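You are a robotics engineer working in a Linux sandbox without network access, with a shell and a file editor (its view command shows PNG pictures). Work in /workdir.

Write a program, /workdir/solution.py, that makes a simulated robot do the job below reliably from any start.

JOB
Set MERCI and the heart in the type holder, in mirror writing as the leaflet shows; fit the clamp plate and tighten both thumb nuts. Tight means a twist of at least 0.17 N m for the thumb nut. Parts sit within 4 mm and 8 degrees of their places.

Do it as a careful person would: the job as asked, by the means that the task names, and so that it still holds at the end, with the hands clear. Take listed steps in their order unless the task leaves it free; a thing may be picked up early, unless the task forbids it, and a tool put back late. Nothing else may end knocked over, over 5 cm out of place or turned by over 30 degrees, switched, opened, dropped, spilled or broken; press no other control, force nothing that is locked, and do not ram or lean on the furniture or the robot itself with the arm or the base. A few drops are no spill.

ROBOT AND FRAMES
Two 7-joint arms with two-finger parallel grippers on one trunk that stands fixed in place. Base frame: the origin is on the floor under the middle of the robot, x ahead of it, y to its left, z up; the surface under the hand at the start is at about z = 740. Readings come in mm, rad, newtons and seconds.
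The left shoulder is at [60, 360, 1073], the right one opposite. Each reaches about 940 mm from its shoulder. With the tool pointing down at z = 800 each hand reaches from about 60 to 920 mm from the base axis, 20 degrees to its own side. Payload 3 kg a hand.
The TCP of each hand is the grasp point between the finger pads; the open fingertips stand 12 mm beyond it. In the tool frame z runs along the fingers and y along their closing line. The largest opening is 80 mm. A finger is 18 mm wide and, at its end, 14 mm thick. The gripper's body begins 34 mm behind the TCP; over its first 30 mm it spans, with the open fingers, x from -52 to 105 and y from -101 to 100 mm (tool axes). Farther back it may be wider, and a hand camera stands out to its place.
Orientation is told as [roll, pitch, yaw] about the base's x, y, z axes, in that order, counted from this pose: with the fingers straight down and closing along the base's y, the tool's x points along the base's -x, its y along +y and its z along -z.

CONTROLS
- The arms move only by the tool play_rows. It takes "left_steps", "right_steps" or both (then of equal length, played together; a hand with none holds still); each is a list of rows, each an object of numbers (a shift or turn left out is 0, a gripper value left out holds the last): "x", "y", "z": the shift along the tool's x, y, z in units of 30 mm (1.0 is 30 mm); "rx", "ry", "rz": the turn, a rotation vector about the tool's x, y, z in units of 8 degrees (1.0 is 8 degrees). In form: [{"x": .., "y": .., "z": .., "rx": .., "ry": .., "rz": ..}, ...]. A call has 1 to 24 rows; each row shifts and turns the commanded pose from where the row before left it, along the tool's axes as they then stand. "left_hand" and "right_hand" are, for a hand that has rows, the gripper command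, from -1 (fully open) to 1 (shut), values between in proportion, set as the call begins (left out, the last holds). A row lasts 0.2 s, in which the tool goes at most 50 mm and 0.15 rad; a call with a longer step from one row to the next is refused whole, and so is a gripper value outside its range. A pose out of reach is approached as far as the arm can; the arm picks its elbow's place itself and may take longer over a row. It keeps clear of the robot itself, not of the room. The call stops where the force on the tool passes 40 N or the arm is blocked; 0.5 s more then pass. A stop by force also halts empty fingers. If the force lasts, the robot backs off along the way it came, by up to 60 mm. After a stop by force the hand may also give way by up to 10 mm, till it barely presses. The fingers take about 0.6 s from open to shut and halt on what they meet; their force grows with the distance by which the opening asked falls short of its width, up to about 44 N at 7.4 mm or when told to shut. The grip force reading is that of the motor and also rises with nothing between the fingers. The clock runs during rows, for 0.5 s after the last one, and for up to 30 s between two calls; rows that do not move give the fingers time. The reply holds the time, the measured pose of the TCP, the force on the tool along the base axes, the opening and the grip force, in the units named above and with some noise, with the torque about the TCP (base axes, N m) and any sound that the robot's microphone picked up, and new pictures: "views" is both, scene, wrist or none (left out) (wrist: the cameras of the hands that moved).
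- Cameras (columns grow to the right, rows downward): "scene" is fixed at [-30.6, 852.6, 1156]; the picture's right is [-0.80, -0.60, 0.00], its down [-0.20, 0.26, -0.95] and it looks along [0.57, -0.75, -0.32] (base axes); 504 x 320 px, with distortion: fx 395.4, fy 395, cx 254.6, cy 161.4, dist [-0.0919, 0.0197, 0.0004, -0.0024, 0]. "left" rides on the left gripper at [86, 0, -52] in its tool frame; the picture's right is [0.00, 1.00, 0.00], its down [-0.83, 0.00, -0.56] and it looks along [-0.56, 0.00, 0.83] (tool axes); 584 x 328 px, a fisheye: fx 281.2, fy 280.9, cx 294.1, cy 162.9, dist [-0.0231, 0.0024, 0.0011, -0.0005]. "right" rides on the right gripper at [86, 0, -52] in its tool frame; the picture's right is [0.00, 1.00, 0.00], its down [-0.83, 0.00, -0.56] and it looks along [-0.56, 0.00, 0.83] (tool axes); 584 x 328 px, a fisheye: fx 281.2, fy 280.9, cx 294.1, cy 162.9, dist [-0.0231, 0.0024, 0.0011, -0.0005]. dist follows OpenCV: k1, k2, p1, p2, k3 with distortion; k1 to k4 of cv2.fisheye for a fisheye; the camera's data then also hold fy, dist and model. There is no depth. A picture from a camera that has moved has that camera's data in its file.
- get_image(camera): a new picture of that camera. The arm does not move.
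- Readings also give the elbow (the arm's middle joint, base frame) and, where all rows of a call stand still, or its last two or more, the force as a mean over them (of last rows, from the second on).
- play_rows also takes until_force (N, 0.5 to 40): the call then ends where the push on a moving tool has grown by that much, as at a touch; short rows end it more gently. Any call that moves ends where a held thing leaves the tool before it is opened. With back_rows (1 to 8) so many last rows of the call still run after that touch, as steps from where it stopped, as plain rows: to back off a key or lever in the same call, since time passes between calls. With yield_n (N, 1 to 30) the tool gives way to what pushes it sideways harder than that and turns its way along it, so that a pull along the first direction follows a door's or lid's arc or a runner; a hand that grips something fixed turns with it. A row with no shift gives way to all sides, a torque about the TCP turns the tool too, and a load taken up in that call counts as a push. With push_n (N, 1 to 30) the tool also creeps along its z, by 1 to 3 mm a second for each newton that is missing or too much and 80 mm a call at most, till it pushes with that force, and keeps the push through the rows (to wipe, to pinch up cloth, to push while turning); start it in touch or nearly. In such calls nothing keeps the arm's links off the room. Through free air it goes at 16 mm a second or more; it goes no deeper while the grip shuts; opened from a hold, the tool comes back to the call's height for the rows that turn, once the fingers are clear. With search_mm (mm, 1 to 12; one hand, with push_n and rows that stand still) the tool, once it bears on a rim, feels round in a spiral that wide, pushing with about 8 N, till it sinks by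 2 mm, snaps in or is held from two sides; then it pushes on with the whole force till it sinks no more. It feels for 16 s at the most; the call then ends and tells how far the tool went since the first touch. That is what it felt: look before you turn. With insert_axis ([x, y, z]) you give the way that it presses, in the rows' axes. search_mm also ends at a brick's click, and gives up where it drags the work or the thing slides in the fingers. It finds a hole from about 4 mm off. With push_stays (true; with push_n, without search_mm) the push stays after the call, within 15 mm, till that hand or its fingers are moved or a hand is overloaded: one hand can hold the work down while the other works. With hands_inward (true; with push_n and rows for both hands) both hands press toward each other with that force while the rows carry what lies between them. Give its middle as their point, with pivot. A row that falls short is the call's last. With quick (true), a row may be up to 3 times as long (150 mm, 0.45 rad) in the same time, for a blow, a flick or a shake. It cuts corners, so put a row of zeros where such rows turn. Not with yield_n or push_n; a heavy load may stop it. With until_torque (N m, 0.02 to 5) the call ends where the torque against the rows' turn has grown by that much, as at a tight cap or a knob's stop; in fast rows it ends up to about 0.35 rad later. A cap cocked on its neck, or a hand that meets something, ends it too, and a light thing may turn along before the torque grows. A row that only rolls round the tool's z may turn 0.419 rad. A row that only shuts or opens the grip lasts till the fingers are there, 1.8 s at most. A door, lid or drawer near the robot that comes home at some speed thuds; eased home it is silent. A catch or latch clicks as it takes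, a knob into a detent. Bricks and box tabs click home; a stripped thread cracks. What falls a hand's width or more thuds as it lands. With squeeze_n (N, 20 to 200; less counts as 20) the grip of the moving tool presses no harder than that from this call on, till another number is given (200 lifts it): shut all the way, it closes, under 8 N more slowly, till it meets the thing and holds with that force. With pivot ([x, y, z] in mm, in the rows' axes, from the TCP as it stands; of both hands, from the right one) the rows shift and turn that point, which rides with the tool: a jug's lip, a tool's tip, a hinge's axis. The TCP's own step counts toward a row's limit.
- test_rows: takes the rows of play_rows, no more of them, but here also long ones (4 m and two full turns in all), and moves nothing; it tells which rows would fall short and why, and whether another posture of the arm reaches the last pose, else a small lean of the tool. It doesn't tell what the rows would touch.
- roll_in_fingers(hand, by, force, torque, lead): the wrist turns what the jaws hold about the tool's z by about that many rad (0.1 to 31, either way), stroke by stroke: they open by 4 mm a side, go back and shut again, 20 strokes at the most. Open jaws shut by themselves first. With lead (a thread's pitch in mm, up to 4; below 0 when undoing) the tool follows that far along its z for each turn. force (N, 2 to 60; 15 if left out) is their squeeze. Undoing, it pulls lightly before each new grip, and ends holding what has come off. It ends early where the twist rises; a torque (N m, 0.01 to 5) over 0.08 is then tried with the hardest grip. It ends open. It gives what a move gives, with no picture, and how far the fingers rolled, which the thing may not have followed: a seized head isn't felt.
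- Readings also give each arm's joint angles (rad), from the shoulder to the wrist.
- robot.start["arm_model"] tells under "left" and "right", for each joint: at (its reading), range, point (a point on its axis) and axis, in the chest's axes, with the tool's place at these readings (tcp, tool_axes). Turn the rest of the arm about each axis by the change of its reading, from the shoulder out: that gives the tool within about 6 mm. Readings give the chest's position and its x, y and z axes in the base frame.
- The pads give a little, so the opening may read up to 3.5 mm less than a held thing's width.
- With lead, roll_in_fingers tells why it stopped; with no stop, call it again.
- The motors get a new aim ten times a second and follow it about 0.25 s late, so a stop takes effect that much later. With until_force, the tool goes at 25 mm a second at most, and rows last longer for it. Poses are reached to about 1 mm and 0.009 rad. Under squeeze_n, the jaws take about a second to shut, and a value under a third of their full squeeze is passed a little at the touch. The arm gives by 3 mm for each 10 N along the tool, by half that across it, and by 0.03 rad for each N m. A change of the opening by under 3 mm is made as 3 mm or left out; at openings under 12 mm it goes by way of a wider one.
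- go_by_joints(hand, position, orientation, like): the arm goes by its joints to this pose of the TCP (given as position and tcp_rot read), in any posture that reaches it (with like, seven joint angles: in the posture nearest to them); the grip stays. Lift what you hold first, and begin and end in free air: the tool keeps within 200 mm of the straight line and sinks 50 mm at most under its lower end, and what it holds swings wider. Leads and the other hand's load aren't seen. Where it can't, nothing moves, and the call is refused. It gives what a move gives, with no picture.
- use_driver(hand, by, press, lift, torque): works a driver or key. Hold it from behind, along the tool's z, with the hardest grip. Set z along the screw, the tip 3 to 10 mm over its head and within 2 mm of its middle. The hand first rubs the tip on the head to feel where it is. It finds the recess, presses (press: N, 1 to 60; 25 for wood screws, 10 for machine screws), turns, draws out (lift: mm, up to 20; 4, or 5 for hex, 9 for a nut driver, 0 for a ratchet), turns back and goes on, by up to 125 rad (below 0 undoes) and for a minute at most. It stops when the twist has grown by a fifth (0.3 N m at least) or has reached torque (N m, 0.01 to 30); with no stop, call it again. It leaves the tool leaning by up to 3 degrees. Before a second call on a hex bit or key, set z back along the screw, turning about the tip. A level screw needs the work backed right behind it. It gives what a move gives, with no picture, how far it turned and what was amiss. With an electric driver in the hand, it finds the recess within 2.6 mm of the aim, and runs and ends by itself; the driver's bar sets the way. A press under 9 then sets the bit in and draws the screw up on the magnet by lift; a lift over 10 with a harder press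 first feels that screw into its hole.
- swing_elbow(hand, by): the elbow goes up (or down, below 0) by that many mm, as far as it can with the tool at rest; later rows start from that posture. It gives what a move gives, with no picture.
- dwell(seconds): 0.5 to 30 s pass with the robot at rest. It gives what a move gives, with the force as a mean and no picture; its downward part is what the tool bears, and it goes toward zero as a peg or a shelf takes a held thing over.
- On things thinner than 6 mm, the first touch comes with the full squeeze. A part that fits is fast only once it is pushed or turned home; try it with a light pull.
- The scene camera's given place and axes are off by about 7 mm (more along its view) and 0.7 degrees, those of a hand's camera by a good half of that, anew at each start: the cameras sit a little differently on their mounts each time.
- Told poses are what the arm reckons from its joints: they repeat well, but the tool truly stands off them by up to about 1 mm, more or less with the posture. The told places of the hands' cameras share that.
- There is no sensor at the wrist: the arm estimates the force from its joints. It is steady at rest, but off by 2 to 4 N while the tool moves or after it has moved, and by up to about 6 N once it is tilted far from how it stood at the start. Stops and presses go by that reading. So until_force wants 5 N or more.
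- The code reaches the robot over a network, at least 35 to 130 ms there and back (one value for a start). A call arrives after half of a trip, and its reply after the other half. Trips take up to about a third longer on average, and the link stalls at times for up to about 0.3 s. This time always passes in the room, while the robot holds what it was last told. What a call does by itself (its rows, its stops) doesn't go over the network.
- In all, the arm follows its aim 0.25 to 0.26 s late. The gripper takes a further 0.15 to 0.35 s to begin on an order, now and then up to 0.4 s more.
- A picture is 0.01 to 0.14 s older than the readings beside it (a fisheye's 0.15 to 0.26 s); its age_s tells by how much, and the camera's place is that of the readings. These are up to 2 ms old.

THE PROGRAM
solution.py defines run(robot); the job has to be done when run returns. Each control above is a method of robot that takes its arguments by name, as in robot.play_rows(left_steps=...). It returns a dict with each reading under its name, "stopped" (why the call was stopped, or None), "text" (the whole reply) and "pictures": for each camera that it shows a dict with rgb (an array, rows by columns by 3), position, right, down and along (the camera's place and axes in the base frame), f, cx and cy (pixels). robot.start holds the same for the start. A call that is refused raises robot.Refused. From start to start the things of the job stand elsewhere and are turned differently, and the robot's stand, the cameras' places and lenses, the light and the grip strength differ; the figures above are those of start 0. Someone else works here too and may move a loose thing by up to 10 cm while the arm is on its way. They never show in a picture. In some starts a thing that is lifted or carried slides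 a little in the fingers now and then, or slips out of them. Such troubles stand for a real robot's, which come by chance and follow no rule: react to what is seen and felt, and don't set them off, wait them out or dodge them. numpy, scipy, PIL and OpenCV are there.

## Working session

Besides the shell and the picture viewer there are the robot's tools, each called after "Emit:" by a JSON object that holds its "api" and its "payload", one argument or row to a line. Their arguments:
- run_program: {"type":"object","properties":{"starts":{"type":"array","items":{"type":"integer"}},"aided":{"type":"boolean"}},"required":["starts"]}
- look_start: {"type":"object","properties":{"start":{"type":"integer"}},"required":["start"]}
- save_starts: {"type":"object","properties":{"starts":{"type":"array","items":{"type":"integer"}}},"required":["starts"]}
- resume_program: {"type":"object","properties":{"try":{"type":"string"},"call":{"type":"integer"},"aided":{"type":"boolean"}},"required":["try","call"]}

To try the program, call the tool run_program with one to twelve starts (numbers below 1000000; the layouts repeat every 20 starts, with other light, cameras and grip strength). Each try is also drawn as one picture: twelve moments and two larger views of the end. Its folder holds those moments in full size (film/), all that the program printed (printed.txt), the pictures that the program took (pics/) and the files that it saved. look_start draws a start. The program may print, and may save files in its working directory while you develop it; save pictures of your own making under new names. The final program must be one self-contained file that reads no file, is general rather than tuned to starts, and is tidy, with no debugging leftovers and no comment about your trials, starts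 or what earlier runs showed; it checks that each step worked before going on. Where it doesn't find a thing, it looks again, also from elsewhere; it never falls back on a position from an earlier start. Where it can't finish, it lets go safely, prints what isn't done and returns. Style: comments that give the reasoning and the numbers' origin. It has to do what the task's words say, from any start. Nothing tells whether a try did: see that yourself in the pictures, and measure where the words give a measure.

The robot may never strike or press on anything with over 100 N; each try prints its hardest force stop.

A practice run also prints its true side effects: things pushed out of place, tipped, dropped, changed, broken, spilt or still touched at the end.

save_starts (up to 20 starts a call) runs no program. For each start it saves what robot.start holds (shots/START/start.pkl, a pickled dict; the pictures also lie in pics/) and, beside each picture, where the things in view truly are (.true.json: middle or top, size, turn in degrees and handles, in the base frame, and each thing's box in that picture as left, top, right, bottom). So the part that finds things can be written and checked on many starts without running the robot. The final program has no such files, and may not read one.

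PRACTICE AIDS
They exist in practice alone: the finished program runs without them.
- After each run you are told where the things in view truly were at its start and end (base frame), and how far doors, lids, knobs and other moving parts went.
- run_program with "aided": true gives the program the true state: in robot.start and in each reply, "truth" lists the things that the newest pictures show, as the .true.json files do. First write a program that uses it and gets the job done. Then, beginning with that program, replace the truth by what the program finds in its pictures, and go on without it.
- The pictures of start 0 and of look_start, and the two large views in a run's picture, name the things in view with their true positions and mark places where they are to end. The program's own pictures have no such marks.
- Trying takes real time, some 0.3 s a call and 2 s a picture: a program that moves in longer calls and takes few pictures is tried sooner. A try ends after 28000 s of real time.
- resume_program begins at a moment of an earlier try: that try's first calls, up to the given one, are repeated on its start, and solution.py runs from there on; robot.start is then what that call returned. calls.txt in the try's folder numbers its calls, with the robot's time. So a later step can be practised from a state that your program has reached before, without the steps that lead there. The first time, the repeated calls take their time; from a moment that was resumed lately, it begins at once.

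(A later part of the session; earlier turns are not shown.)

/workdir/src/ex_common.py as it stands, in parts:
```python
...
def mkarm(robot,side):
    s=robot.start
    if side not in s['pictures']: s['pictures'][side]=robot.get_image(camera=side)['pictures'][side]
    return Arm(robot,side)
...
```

Emit:
{"api": "run_program", "payload": {
  "starts": [5,7,11,14,16,18,2,6],
  "aided": true
}}

```text
start 5: the program ran to its end; ended at 185 s after 89 calls; force stops 0; side effects: none; picture: runs/014_start5/film.png
truly, at the start (base frame, mm): type holder middle [637.0, -139.0, 757.0], turned -3.0 degrees; heart stamp middle [603.0, 193.0, 760.0], turned -64.0 degrees; letter i stamp middle [618.0, 246.0, 754.0], turned 142.0 degrees; letter c stamp middle [790.0, 149.0, 754.0], turned 145.0 degrees; letter r stamp middle [511.0, -88.0, 754.0], turned 77.0 degrees; letter e stamp middle [654.0, 3.0, 757.0], turned -107.0 degrees; letter m stamp middle [480.0, 188.0, 754.0], turned -56.0 degrees; clamp plate middle [706.0, -389.0, 756.0], turned -105.0 degrees; thumb nut middle [544.0, -260.0, 746.0], turned 38.0 degrees; thumb nut middle [621.0, -449.0, 751.0], turned -80.0 degrees; letter a stamp middle [551.0, 115.0, 760.0], turned -91.0 degrees; letter l stamp middle [613.0, 62.0, 760.0], turned -91.0 degrees; type board middle [582.0, 88.0, 743.0], turned -91.0 degrees; clamp rest middle [677.0, -382.0, 747.0], turned -105.0 degrees; small flower middle [517.0, 393.0, 758.0], turned -56.0 degrees; small flower middle [584.0, 427.0, 758.0], turned -22.0 degrees
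truly, at the end (base frame, mm): type holder middle [637.0, -139.0, 757.0], turned -3.0 degrees; heart stamp middle [603.0, 193.0, 760.0], turned -64.0 degrees; letter i stamp middle [618.0, 246.0, 754.0], turned 142.0 degrees; letter c stamp middle [790.0, 149.0, 754.0], turned 145.0 degrees; letter r stamp middle [511.0, -88.0, 754.0], turned 77.0 degrees; letter e stamp middle [654.0, 3.0, 757.0], turned -107.0 degrees; letter m stamp middle [480.0, 188.0, 754.0], turned -56.0 degrees; clamp plate middle [706.0, -389.0, 756.0], turned -105.0 degrees; thumb nut middle [544.0, -260.0, 746.0], turned 38.0 degrees; thumb nut middle [621.0, -449.0, 751.0], turned -80.0 degrees; small flower middle [517.0, 525.0, 758.0], turned -90.0 degrees; small flower middle [517.0, 459.0, 758.0], turned -73.0 degrees; small flower middle [584.0, 492.0, 758.0], turned -39.0 degrees; small peg board middle [550.0, 460.0, 750.0], turned -90.0 degrees; small flower middle [517.0, 393.0, 758.0], turned -56.0 degrees; small bead middle [578.0, -679.0, 754.0], turned -90.0 degrees
holder0 none
holder5 none

start 7: the program ran to its end; ended at 179 s after 90 calls; force stops 0; side effects: none; picture: runs/014_start7/film.png
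truly, at the start (base frame, mm): type holder middle [316.0, -73.0, 757.0], turned -86.0 degrees; heart stamp middle [517.0, 184.0, 754.0], turned 6.0 degrees; letter i stamp middle [440.0, 305.0, 745.0], turned 141.0 degrees; letter c stamp middle [465.0, 55.0, 754.0], turned 103.0 degrees; letter r stamp middle [481.0, -115.0, 754.0], turned 81.0 degrees; letter e stamp middle [276.0, 131.0, 760.0], turned -140.0 degrees; letter m stamp middle [492.0, 123.0, 754.0], turned -63.0 degrees; clamp plate middle [372.0, -304.0, 756.0], turned -69.0 degrees; thumb nut middle [525.0, -258.0, 746.0], turned -52.0 degrees; thumb nut middle [286.0, -347.0, 750.0], turned 100.0 degrees; clamp rest middle [344.0, -315.0, 747.0], turned -69.0 degrees; letter l stamp middle [365.0, 189.0, 760.0], turned -101.0 degrees; type board middle [340.0, 221.0, 743.0], turned -101.0 degrees; letter a stamp middle [314.0, 252.0, 760.0], turned -101.0 degrees; leaflet middle [686.0, -111.0, 873.0], turned -94.0 degrees; spacer bead middle [432.0, -579.0, 750.0], turned -90.0 degrees
truly, at the end (base frame, mm): type holder middle [316.0, -73.0, 757.0], turned -86.0 degrees; heart stamp middle [517.0, 184.0, 754.0], turned 6.0 degrees; letter i stamp middle [440.0, 305.0, 745.0], turned 141.0 degrees; letter c stamp middle [465.0, 55.0, 754.0], turned 103.0 degrees; letter r stamp middle [481.0, -115.0, 754.0], turned 81.0 degrees; letter e stamp middle [276.0, 131.0, 760.0], turned -140.0 degrees; letter m stamp middle [492.0, 123.0, 754.0], turned -63.0 degrees; clamp plate middle [372.0, -304.0, 756.0], turned -69.0 degrees; thumb nut middle [525.0, -258.0, 746.0], turned -52.0 degrees; thumb nut middle [286.0, -347.0, 750.0], turned 100.0 degrees; small flower middle [384.0, 527.0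, 758.0], turned -22.0 degrees; small flower middle [384.0, 592.0, 758.0], turned -39.0 degrees; small bead middle [378.0, -579.0, 754.0], turned -90.0 degrees; spacer bead middle [432.0, -579.0, 750.0], turned -90.0 degrees; small flower middle [317.0, 559.0, 758.0], turned -73.0 degrees; small bead middle [378.0, -633.0, 754.0], turned -90.0 degrees
thumb nut[24, -29, 62]/x-110 none
thumb nut[24, -29, 62]/x100 none
thumb nut[24, -29, 62]/x-200 none

start 11: the program ran to its end; ended at 192 s after 95 calls; force stops 0; side effects: none; picture: runs/014_start11/film.png
truly, at the start (base frame, mm): type holder middle [559.0, 84.0, 757.0], turned 12.0 degrees; heart stamp middle [387.0, 122.0, 754.0], turned -39.0 degrees; letter i stamp middle [360.0, -11.0, 754.0], turned -54.0 degrees; letter c stamp middle [584.0, 336.0, 754.0], turned 89.0 degrees; letter r stamp middle [386.0, 320.0, 754.0], turned 37.0 degrees; letter e stamp middle [467.0, 282.0, 760.0], turned 172.0 degrees; letter m stamp middle [641.0, 408.0, 754.0], turned 166.0 degrees; clamp plate middle [593.0, -164.0, 756.0], turned -86.0 degrees; thumb nut middle [412.0, -42.0, 746.0], turned 142.0 degrees; thumb nut middle [552.0, -266.0, 750.0], turned 90.0 degrees; letter a stamp middle [455.0, 331.0, 760.0], turned -87.0 degrees; type board middle [487.0, 307.0, 743.0], turned -87.0 degrees; letter l stamp middle [520.0, 282.0, 760.0], turned -87.0 degrees; leaflet middle [804.0, 88.0, 873.0], turned -85.0 degrees; clamp rest middle [563.0, -166.0, 747.0], turned -86.0 degrees; small flower middle [417.0, 643.0, 758.0], turned -56.0 degrees
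truly, at the end (base frame, mm): type holder middle [559.0, 84.0, 757.0], turned 12.0 degrees; heart stamp middle [387.0, 122.0, 754.0], turned -39.0 degrees; letter i stamp middle [360.0, -11.0, 754.0], turned -54.0 degrees; letter c stamp middle [584.0, 336.0, 754.0], turned 89.0 degrees; letter r stamp middle [386.0, 320.0, 754.0], turned 37.0 degrees; letter e stamp middle [467.0, 282.0, 760.0], turned 172.0 degrees; letter m stamp middle [641.0, 408.0, 754.0], turned 166.0 degrees; clamp plate middle [593.0, -164.0, 756.0], turned -86.0 degrees; thumb nut middle [335.0, -84.0, 746.0], turned 128.0 degrees; thumb nut middle [552.0, -266.0, 750.0], turned 90.0 degrees; small flower middle [417.0, 643.0, 758.0], turned -56.0 degrees; new bead middle [478.0, -591.0, 757.0], turned -90.0 degrees; end knob middle [478.0, -537.0, 755.0], turned -90.0 degrees; small bead middle [478.0, -483.0, 754.0], turned -90.0 degrees; cracked bead middle [532.0, -537.0, 757.0], turned -90.0 degrees; large bead middle [532.0, -591.0, 757.0], turned -90.0 degrees

start 14: the program ran to its end; ended at 194 s after 93 calls; force stops 0; side effects: none; picture: runs/014_start14/film.png
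truly, at the start (base frame, mm): type holder middle [599.0, -95.0, 757.0], turned -93.0 degrees; heart stamp middle [575.0, 368.0, 754.0], turned 145.0 degrees; letter i stamp middle [547.0, 105.0, 760.0], turned 47.0 degrees; letter c stamp middle [747.0, 323.0, 754.0], turned 51.0 degrees; letter r stamp middle [687.0, 107.0, 754.0], turned 38.0 degrees; letter e stamp middle [429.0, 253.0, 754.0], turned 88.0 degrees; letter m stamp middle [468.0, 70.0, 754.0], turned -83.0 degrees; clamp plate middle [561.0, -331.0, 756.0], turned -96.0 degrees; thumb nut middle [473.0, -99.0, 746.0], turned -80.0 degrees; thumb nut middle [460.0, -339.0, 749.0], turned -156.0 degrees; letter a stamp middle [543.0, 172.0, 760.0], turned -89.0 degrees; clamp rest middle [531.0, -328.0, 747.0], turned -96.0 degrees; type board middle [575.0, 147.0, 743.0], turned -89.0 degrees; letter l stamp middle [606.0, 121.0, 760.0], turned -89.0 degrees; small flower middle [468.0, 493.0, 758.0], turned -56.0 degrees; small flower middle [534.0, 526.0, 758.0], turned -22.0 degrees
truly, at the end (base frame, mm): type holder middle [599.0, -95.0, 757.0], turned -93.0 degrees; heart stamp middle [575.0, 368.0, 754.0], turned 145.0 degrees; letter i stamp middle [547.0, 105.0, 760.0], turned 47.0 degrees; letter c stamp middle [747.0, 323.0, 754.0], turned 51.0 degrees; letter r stamp middle [687.0, 107.0, 754.0], turned 38.0 degrees; letter e stamp middle [429.0, 253.0, 754.0], turned 88.0 degrees; letter m stamp middle [453.0, 124.0, 755.0], turned -72.0 degrees; clamp plate middle [561.0, -331.0, 756.0], turned -96.0 degrees; thumb nut middle [473.0, -99.0, 746.0], turned -80.0 degrees; thumb nut middle [460.0, -339.0, 749.0], turned -156.0 degrees; small flower middle [467.0, 559.0, 758.0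], turned -73.0 degrees; small flower middle [468.0, 493.0, 758.0], turned -56.0 degrees; small flower middle [467.0, 625.0, 758.0], turned -90.0 degrees; small peg board middle [500.0, 560.0, 750.0], turned -90.0 degrees; small bead middle [528.0, -579.0, 754.0], turned -90.0 degrees; small flower middle [534.0, 526.0, 758.0], turned -22.0 degrees

start 16: the program ran to its end; ended at 181 s after 91 calls; force stops 0; side effects: none; picture: runs/014_start16/film.png
truly, at the start (base frame, mm): type holder middle [516.0, -15.0, 757.0], turned -13.0 degrees; heart stamp middle [497.0, 140.0, 754.0], turned 64.0 degrees; letter i stamp middle [519.0, 382.0, 754.0], turned -160.0 degrees; letter c stamp middle [455.0, 346.0, 754.0], turned -38.0 degrees; letter r stamp middle [511.0, 289.0, 747.0], turned -157.0 degrees; letter e stamp middle [445.0, 111.0, 754.0], turned -66.0 degrees; letter m stamp middle [397.0, 156.0, 754.0], turned 12.0 degrees; clamp plate middle [542.0, -246.0, 756.0], turned -112.0 degrees; thumb nut middle [647.0, -107.0, 746.0], turned 93.0 degrees; thumb nut middle [703.0, -145.0, 746.0], turned -36.0 degrees; clamp rest middle [514.0, -234.0, 747.0], turned -112.0 degrees; letter a stamp middle [567.0, 245.0, 760.0], turned -83.0 degrees; small flower middle [468.0, 543.0, 758.0], turned -56.0 degrees; small flower middle [534.0, 576.0, 758.0], turned -22.0 degrees; type board middle [601.0, 223.0, 743.0], turned -83.0 degrees; small flower middle [467.0, 609.0, 758.0], turned -73.0 degrees
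truly, at the end (base frame, mm): type holder middle [516.0, -15.0, 757.0], turned -13.0 degrees; heart stamp middle [497.0, 140.0, 754.0], turned 64.0 degrees; letter i stamp middle [519.0, 382.0, 754.0], turned -160.0 degrees; letter c stamp middle [455.0, 346.0, 754.0], turned -38.0 degrees; letter r stamp middle [511.0, 289.0, 747.0], turned -157.0 degrees; letter e stamp middle [445.0, 111.0, 754.0], turned -66.0 degrees; letter m stamp middle [397.0, 156.0, 754.0], turned 12.0 degrees; clamp plate middle [542.0, -246.0, 756.0], turned -112.0 degrees; thumb nut middle [647.0, -107.0, 746.0], turned 93.0 degrees; thumb nut middle [703.0, -145.0, 746.0], turned -36.0 degrees; small flower middle [468.0, 543.0, 758.0], turned -56.0 degrees; small flower middle [467.0, 609.0, 758.0], turned -73.0 degrees; small flower middle [467.0, 675.0, 758.0], turned -90.0 degrees; small flower middle [534.0, 576.0, 758.0], turned -22.0 degrees; small bead middle [528.0, -583.0, 754.0], turned -90.0 degrees; small bead middle [528.0, -529.0, 754.0], turned -90.0 degrees

start 18: the program ran to its end; ended at 198 s after 92 calls; force stops 0; side effects: none; picture: runs/014_start18/film.png
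truly, at the start (base frame, mm): type holder middle [544.0, 6.0, 757.0], turned -86.0 degrees; heart stamp middle [486.0, 449.0, 758.0], turned -169.0 degrees; letter i stamp middle [402.0, 42.0, 754.0], turned -16.0 degrees; letter c stamp middle [370.0, 347.0, 754.0], turned -138.0 degrees; letter r stamp middle [535.0, 185.0, 754.0], turned -151.0 degrees; letter e stamp middle [389.0, 179.0, 754.0], turned 125.0 degrees; letter m stamp middle [591.0, 147.0, 754.0], turned 94.0 degrees; clamp plate middle [451.0, -201.0, 756.0], turned -70.0 degrees; thumb nut middle [572.0, -158.0, 746.0], turned 5.0 degrees; thumb nut middle [406.0, -15.0, 746.0], turned 70.0 degrees; letter l stamp middle [556.0, 303.0, 760.0], turned -90.0 degrees; letter a stamp middle [494.0, 356.0, 760.0], turned -90.0 degrees; type board middle [525.0, 329.0, 743.0], turned -90.0 degrees; clamp rest middle [423.0, -211.0, 747.0], turned -70.0 degrees; leaflet middle [800.0, 41.0, 873.0], turned -92.0 degrees; small bead middle [478.0, -479.0, 754.0], turned -90.0 degrees
truly, at the end (base frame, mm): type holder middle [544.0, 6.0, 757.0], turned -86.0 degrees; heart stamp middle [486.0, 449.0, 758.0], turned -169.0 degrees; letter i stamp middle [402.0, 42.0, 754.0], turned -16.0 degrees; letter c stamp middle [370.0, 347.0, 754.0], turned -138.0 degrees; letter r stamp middle [535.0, 185.0, 754.0], turned -151.0 degrees; letter e stamp middle [389.0, 179.0, 754.0], turned 125.0 degrees; letter m stamp middle [591.0, 147.0, 754.0], turned 94.0 degrees; clamp plate middle [451.0, -201.0, 756.0], turned -70.0 degrees; thumb nut middle [572.0, -158.0, 746.0], turned 5.0 degrees; thumb nut middle [406.0, -15.0, 746.0], turned 70.0 degrees; small flower middle [417.0, 593.0, 758.0], turned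 -56.0 degrees; end knob middle [478.0, -587.0, 755.0], turned -90.0 degrees; small bead middle [478.0, -533.0, 754.0], turned -90.0 degrees; small flower middle [417.0, 659.0, 758.0], turned -73.0 degrees; small flower middle [484.0, 627.0, 758.0], turned -22.0 degrees; new bead middle [478.0, -641.0, 757.0], turned -90.0 degrees

start 2: the program ran to its end; ended at 156 s after 84 calls; force stops 0; side effects: none; picture: runs/014_start2/film.png
truly, at the start (base frame, mm): type holder middle [589.0, -143.0, 757.0], turned -173.0 degrees; heart stamp middle [467.0, 122.0, 754.0], turned -144.0 degrees; letter i stamp middle [649.0, 94.0, 760.0], turned 76.0 degrees; letter c stamp middle [658.0, 11.0, 760.0], turned -149.0 degrees; letter r stamp middle [498.0, 52.0, 754.0], turned 101.0 degrees; letter e stamp middle [719.0, 6.0, 754.0], turned 48.0 degrees; letter m stamp middle [594.0, 264.0, 754.0], turned 9.0 degrees; clamp plate middle [596.0, -409.0, 756.0], turned -73.0 degrees; thumb nut middle [743.0, -392.0, 746.0], turned 124.0 degrees; thumb nut middle [658.0, -272.0, 746.0], turned -179.0 degrees; letter a stamp middle [574.0, 111.0, 760.0], turned -90.0 degrees; letter l stamp middle [636.0, 59.0, 760.0], turned -90.0 degrees; type board middle [605.0, 85.0, 743.0], turned -90.0 degrees; clamp rest middle [568.0, -418.0, 747.0], turned -73.0 degrees; small flower middle [584.0, 426.0, 758.0], turned -22.0 degrees; small flower middle [518.0, 393.0, 758.0], turned -56.0 degrees
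truly, at the end (base frame, mm): type holder middle [589.0, -143.0, 757.0], turned -173.0 degrees; heart stamp middle [467.0, 122.0, 754.0], turned -144.0 degrees; letter i stamp middle [649.0, 94.0, 760.0], turned 76.0 degrees; letter c stamp middle [658.0, 11.0, 760.0], turned -149.0 degrees; letter r stamp middle [498.0, 52.0, 754.0], turned 101.0 degrees; letter e stamp middle [719.0, 6.0, 754.0], turned 48.0 degrees; letter m stamp middle [594.0, 264.0, 754.0], turned 9.0 degrees; clamp plate middle [596.0, -409.0, 756.0], turned -73.0 degrees; thumb nut middle [743.0, -392.0, 746.0], turned 124.0 degrees; thumb nut middle [658.0, -272.0, 746.0], turned -179.0 degrees; small flower middle [517.0, 525.0, 758.0], turned -90.0 degrees; small flower middle [517.0, 459.0, 758.0], turned -73.0 degrees; small flower middle [584.0, 492.0, 758.0], turned -39.0 degrees; small peg board middle [550.0, 460.0, 750.0], turned -90.0 degrees; small flower middle [518.0, 393.0, 758.0], turned -56.0 degrees; small bead middle [578.0, -679.0, 754.0], turned -90.0 degrees

start 6: the program ran to its end; ended at 169 s after 82 calls; force stops 0; side effects: none; picture: runs/014_start6/film.png
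truly, at the start (base frame, mm): type holder middle [412.0, -98.0, 757.0], turned -108.0 degrees; heart stamp middle [409.0, 118.0, 760.0], turned -112.0 degrees; letter i stamp middle [299.0, 159.0, 754.0], turned 60.0 degrees; letter c stamp middle [335.0, 89.0, 754.0], turned 18.0 degrees; letter r stamp middle [491.0, 227.0, 760.0], turned 101.0 degrees; letter e stamp middle [583.0, -11.0, 754.0], turned 120.0 degrees; letter m stamp middle [554.0, 299.0, 754.0], turned 119.0 degrees; clamp plate middle [513.0, -375.0, 756.0], turned -67.0 degrees; thumb nut middle [355.0, -280.0, 746.0], turned 128.0 degrees; thumb nut middle [562.0, -240.0, 746.0], turned 1.0 degrees; leaflet middle [740.0, -149.0, 873.0], turned -84.0 degrees; small flower middle [434.0, 477.0, 758.0], turned -22.0 degrees; small flower middle [368.0, 443.0, 758.0], turned -56.0 degrees; small flower middle [434.0, 542.0, 758.0], turned -39.0 degrees; small peg board middle [400.0, 510.0, 750.0], turned -90.0 degrees; small flower middle [367.0, 509.0, 758.0], turned -73.0 degrees
truly, at the end (base frame, mm): type holder middle [412.0, -98.0, 757.0], turned -108.0 degrees; heart stamp middle [409.0, 118.0, 760.0], turned -112.0 degrees; letter i stamp middle [299.0, 159.0, 754.0], turned 60.0 degrees; letter c stamp middle [335.0, 89.0, 754.0], turned 18.0 degrees; letter r stamp middle [491.0, 227.0, 760.0], turned 101.0 degrees; letter e stamp middle [583.0, -11.0, 754.0], turned 120.0 degrees; letter m stamp middle [554.0, 299.0, 754.0], turned 119.0 degrees; clamp plate middle [513.0, -375.0, 756.0], turned -67.0 degrees; thumb nut middle [355.0, -280.0, 746.0], turned 128.0 degrees; thumb nut middle [562.0, -240.0, 746.0], turned 1.0 degrees; small flower middle [434.0, 542.0, 758.0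], turned -39.0 degrees; small flower middle [367.0, 575.0, 758.0], turned -90.0 degrees; small flower middle [367.0, 509.0, 758.0], turned -73.0 degrees; small bead middle [428.0, -629.0, 754.0], turned -90.0 degrees; small flower middle [434.0, 477.0, 758.0], turned -22.0 degrees; small peg board middle [400.0, 510.0, 750.0], turned -90.0 degrees
```

```bash
cd /workdir; cat > dev/data.py <<'EOF'
import pickle,glob,sys,numpy as np,cv2
np.set_printoptions(suppress=True,linewidth=200,precision=2)
RUNS={int(f.split('start')[1].split('/')[0]):f for f in ['/workdir/runs/006_start0/data.pkl']+sorted(glob.glob('/workdir/runs/014_*/data.pkl'))}
def load(s): return pickle.load(open(RUNS[s],'rb'))
def sheet(T,cols,f='/workdir/pics/m1.png'):
    h=max(i.shape[0] for i in T); w=max(i.shape[1] for i in T); rows=(len(T)+cols-1)//cols
    M=np.zeros((rows*h,cols*w,3),np.uint8)
    for k,i in enumerate(T): M[k//cols*h:k//cols*h+i.shape[0],k%cols*w:k%cols*w+i.shape[1]]=i if i.ndim==3 else i[...,None]
    cv2.imwrite(f,M)
def bgr(l): return np.ascontiguousarray(l['reply']['pictures'][l['side']]['rgb'][:,:,::-1])
def label(im,t): cv2.putText(im,t,(3,12),0,0.42,(0,0,255)); return im
EOF
python - <<'EOF'
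import sys; sys.path.insert(0,'dev')
from data import *
T=[]
for s in (5,7,11,14,16,18):
    d=load(s)
    for side in ('left','right'):
        l=[l for l in d['log'] if l['side']==side and l['name']=='holder4'][0]
        im=bgr(l)[218:328,184:404]
        T.append(label(cv2.resize(im,None,fx=2.6,fy=2.6,interpolation=cv2.INTER_CUBIC),'%d %s %.1f'%(s,side,l['reply'][side+'_finger_gap'])))
sheet(T,3)
EOF
```

```text
(no output)
```

View /workdir/pics/m1.png

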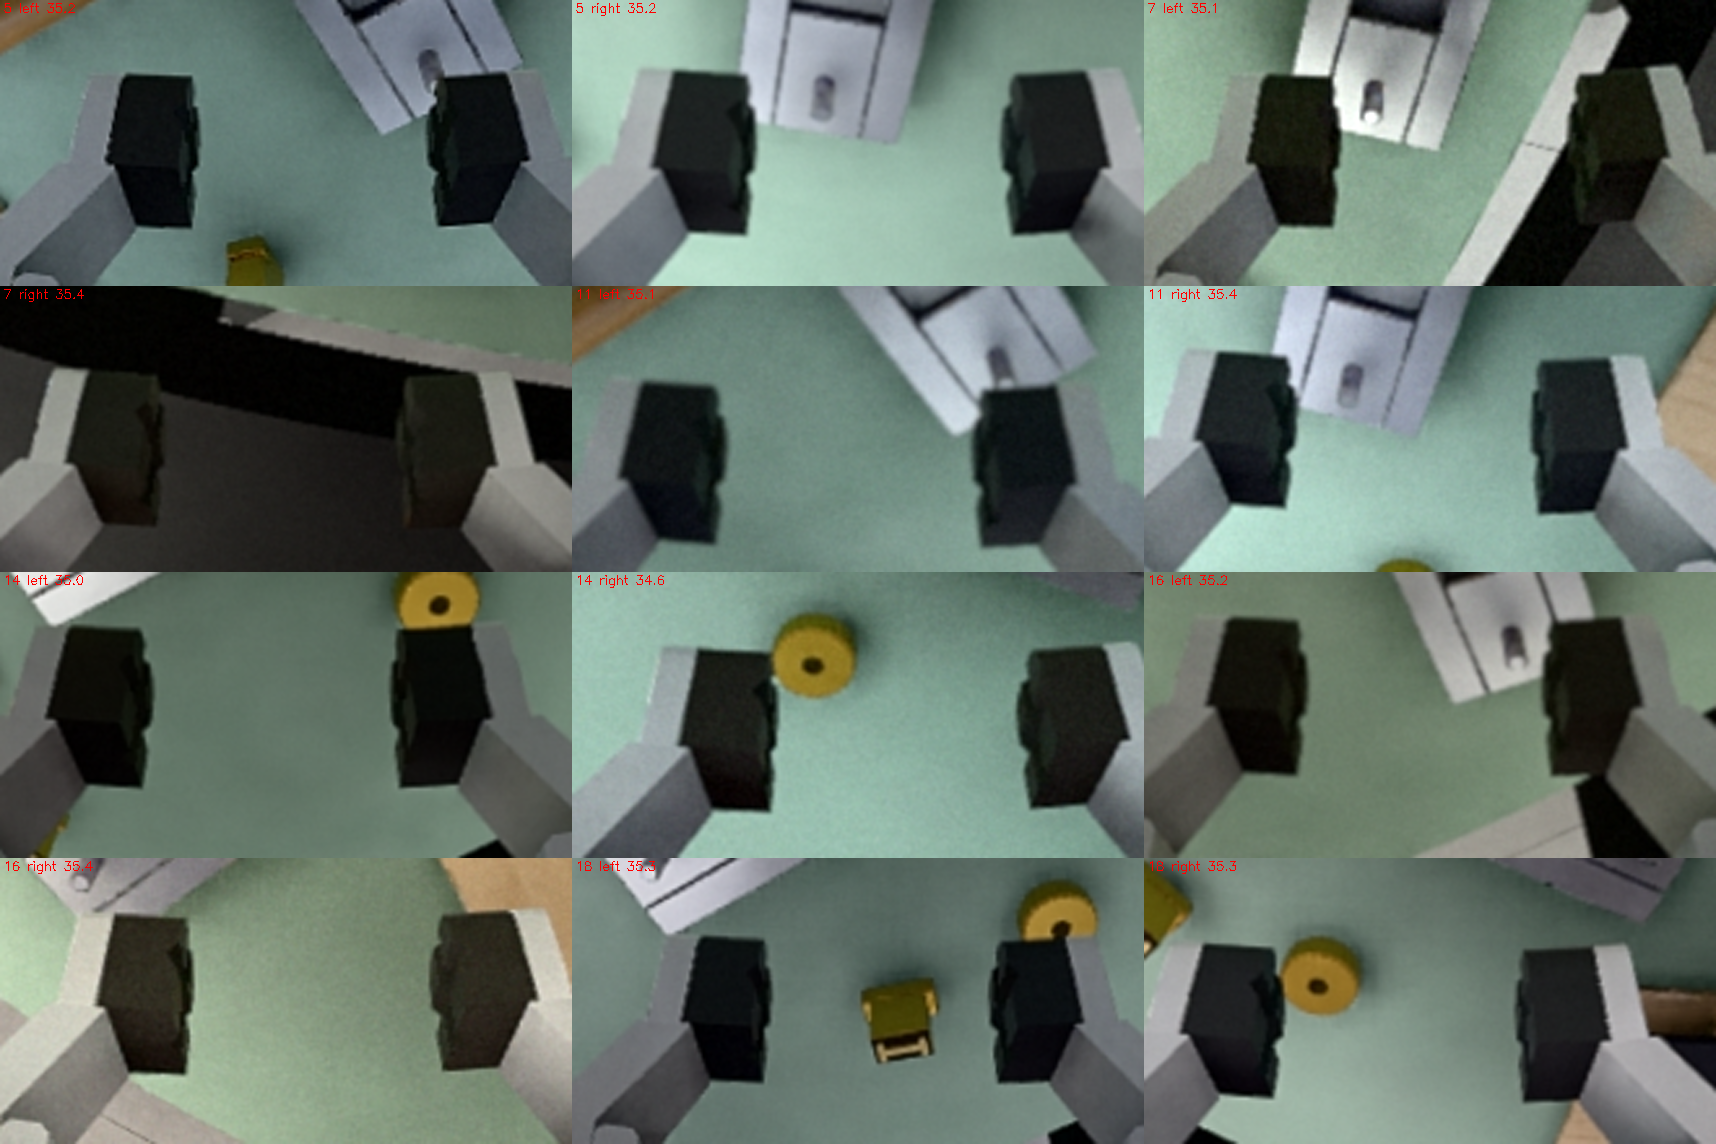

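```bash
cd /workdir; cat > dev/t3.py <<'EOF'
import sys; sys.path.insert(0,'dev')
from data import *
T=[]
for s in RUNS:
    d=load(s)
    for side in ('left','right'):
        out=[]
        H=np.zeros((240,240))
        for l in d['log']:
            if l['side']!=side or l['name']=='start': continue
            rgb=l['reply']['pictures'][side]['rgb'].astype(np.float32)
            g=np.log(cv2.GaussianBlur(rgb,(0,0),0.8)+10)
            u=g[...,0]-g[...,1]; v=g[...,2]-g[...,1]; L=g[...,1]
            m=(u<-0.08)&(v<0.1)&(v>-0.45)&(L>np.log(60))
            t=np.array([np.median(u[m]),np.median(v[m]),np.median(L[m])]); out.append(np.r_[t,m.mean()])
            k=L>t[2]-1.3
            H+=np.histogram2d(v[k]-t[1],u[k]-t[0],240,[[-2,0.6],[-0.6,2.0]])[0]
        out=np.array(out); print(s,side,out.mean(0),out.std(0)*1.0,out.min(0)[3].round(2),np.exp([out[:,2].min(),out[:,2].max()])-10)
        im=(255*np.log1p(H)/np.log(H.max())).astype(np.uint8); im=cv2.applyColorMap(im,cv2.COLORMAP_TURBO)[:,:150]
        im=cv2.resize(im,None,fx=1.3,fy=1.3)
        for vv in (-1.5,-1,-0.5,0): cv2.line(im,(0,int((vv+2)*120)),(6,int((vv+2)*120)),(255,255,255))
        for uu in (0,0.5): cv2.line(im,(int((uu+0.6)*120),305),(int((uu+0.6)*120),312),(255,255,255))
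        T.append(label(im,'%d %s'%(s,side)))
sheet(T,9)
EOF
python dev/t3.py
```

```text
0 left [-0.18 -0.14  4.98  0.53] [0.   0.01 0.08 0.08] 0.39 [111.87 153.76]
0 right [-0.16 -0.15  5.11  0.55] [0.   0.   0.07 0.06] 0.47 [135.61 176.86]
11 left [-0.21 -0.08  5.19  0.62] [0.   0.   0.09 0.08] 0.46 [141.87 197.91]
11 right [-0.2  -0.06  5.2   0.6 ] [0.   0.   0.07 0.07] 0.51 [140.11 193.22]
14 left [-0.17 -0.12  4.98  0.57] [0.   0.01 0.07 0.1 ] 0.39 [113.47 160.05]
14 right [-0.22 -0.08  5.18  0.57] [0.   0.   0.07 0.08] 0.44 [145.26 185.08]
16 left [-0.15 -0.17  5.12  0.56] [0.   0.   0.08 0.07] 0.43 [135.72 185.32]
16 right [-0.12 -0.16  5.26  0.55] [0.   0.   0.09 0.08] 0.41 [142.39 213.18]
18 left [-0.15 -0.06  5.09  0.58] [0.   0.   0.07 0.07] 0.48 [133.45 176.2 ]
18 right [-0.13 -0.08  5.13  0.59] [0.   0.   0.07 0.1 ] 0.48 [135.67 175.08]
2 left [-0.16 -0.1   5.14  0.52] [0.   0.   0.08 0.07] 0.36 [136.59 186.69]
2 right [-0.14 -0.13  5.18  0.58] [0.   0.   0.07 0.12] 0.37 [137.95 186.69]
5 left [-0.22 -0.04  5.07  0.58] [0.   0.01 0.08 0.08] 0.38 [129.62 179.47]
5 right [-0.19 -0.09  5.27  0.59] [0.01 0.   0.07 0.09] 0.42 [162.11 208.38]
6 left [-0.19 -0.05  5.15  0.56] [0.   0.01 0.07 0.08] 0.45 [139.87 187.81]
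6 right [-0.17 -0.07  5.17  0.56] [0.   0.   0.06 0.08] 0.44 [151.74 183.33]
7 left [-0.19 -0.13  5.23  0.6 ] [0.   0.01 0.07 0.14] 0.41 [149.91 205.68]
7 right [-0.15 -0.15  5.07  0.5 ] [0.   0.   0.06 0.07] 0.4 [136.2  177.42]
```

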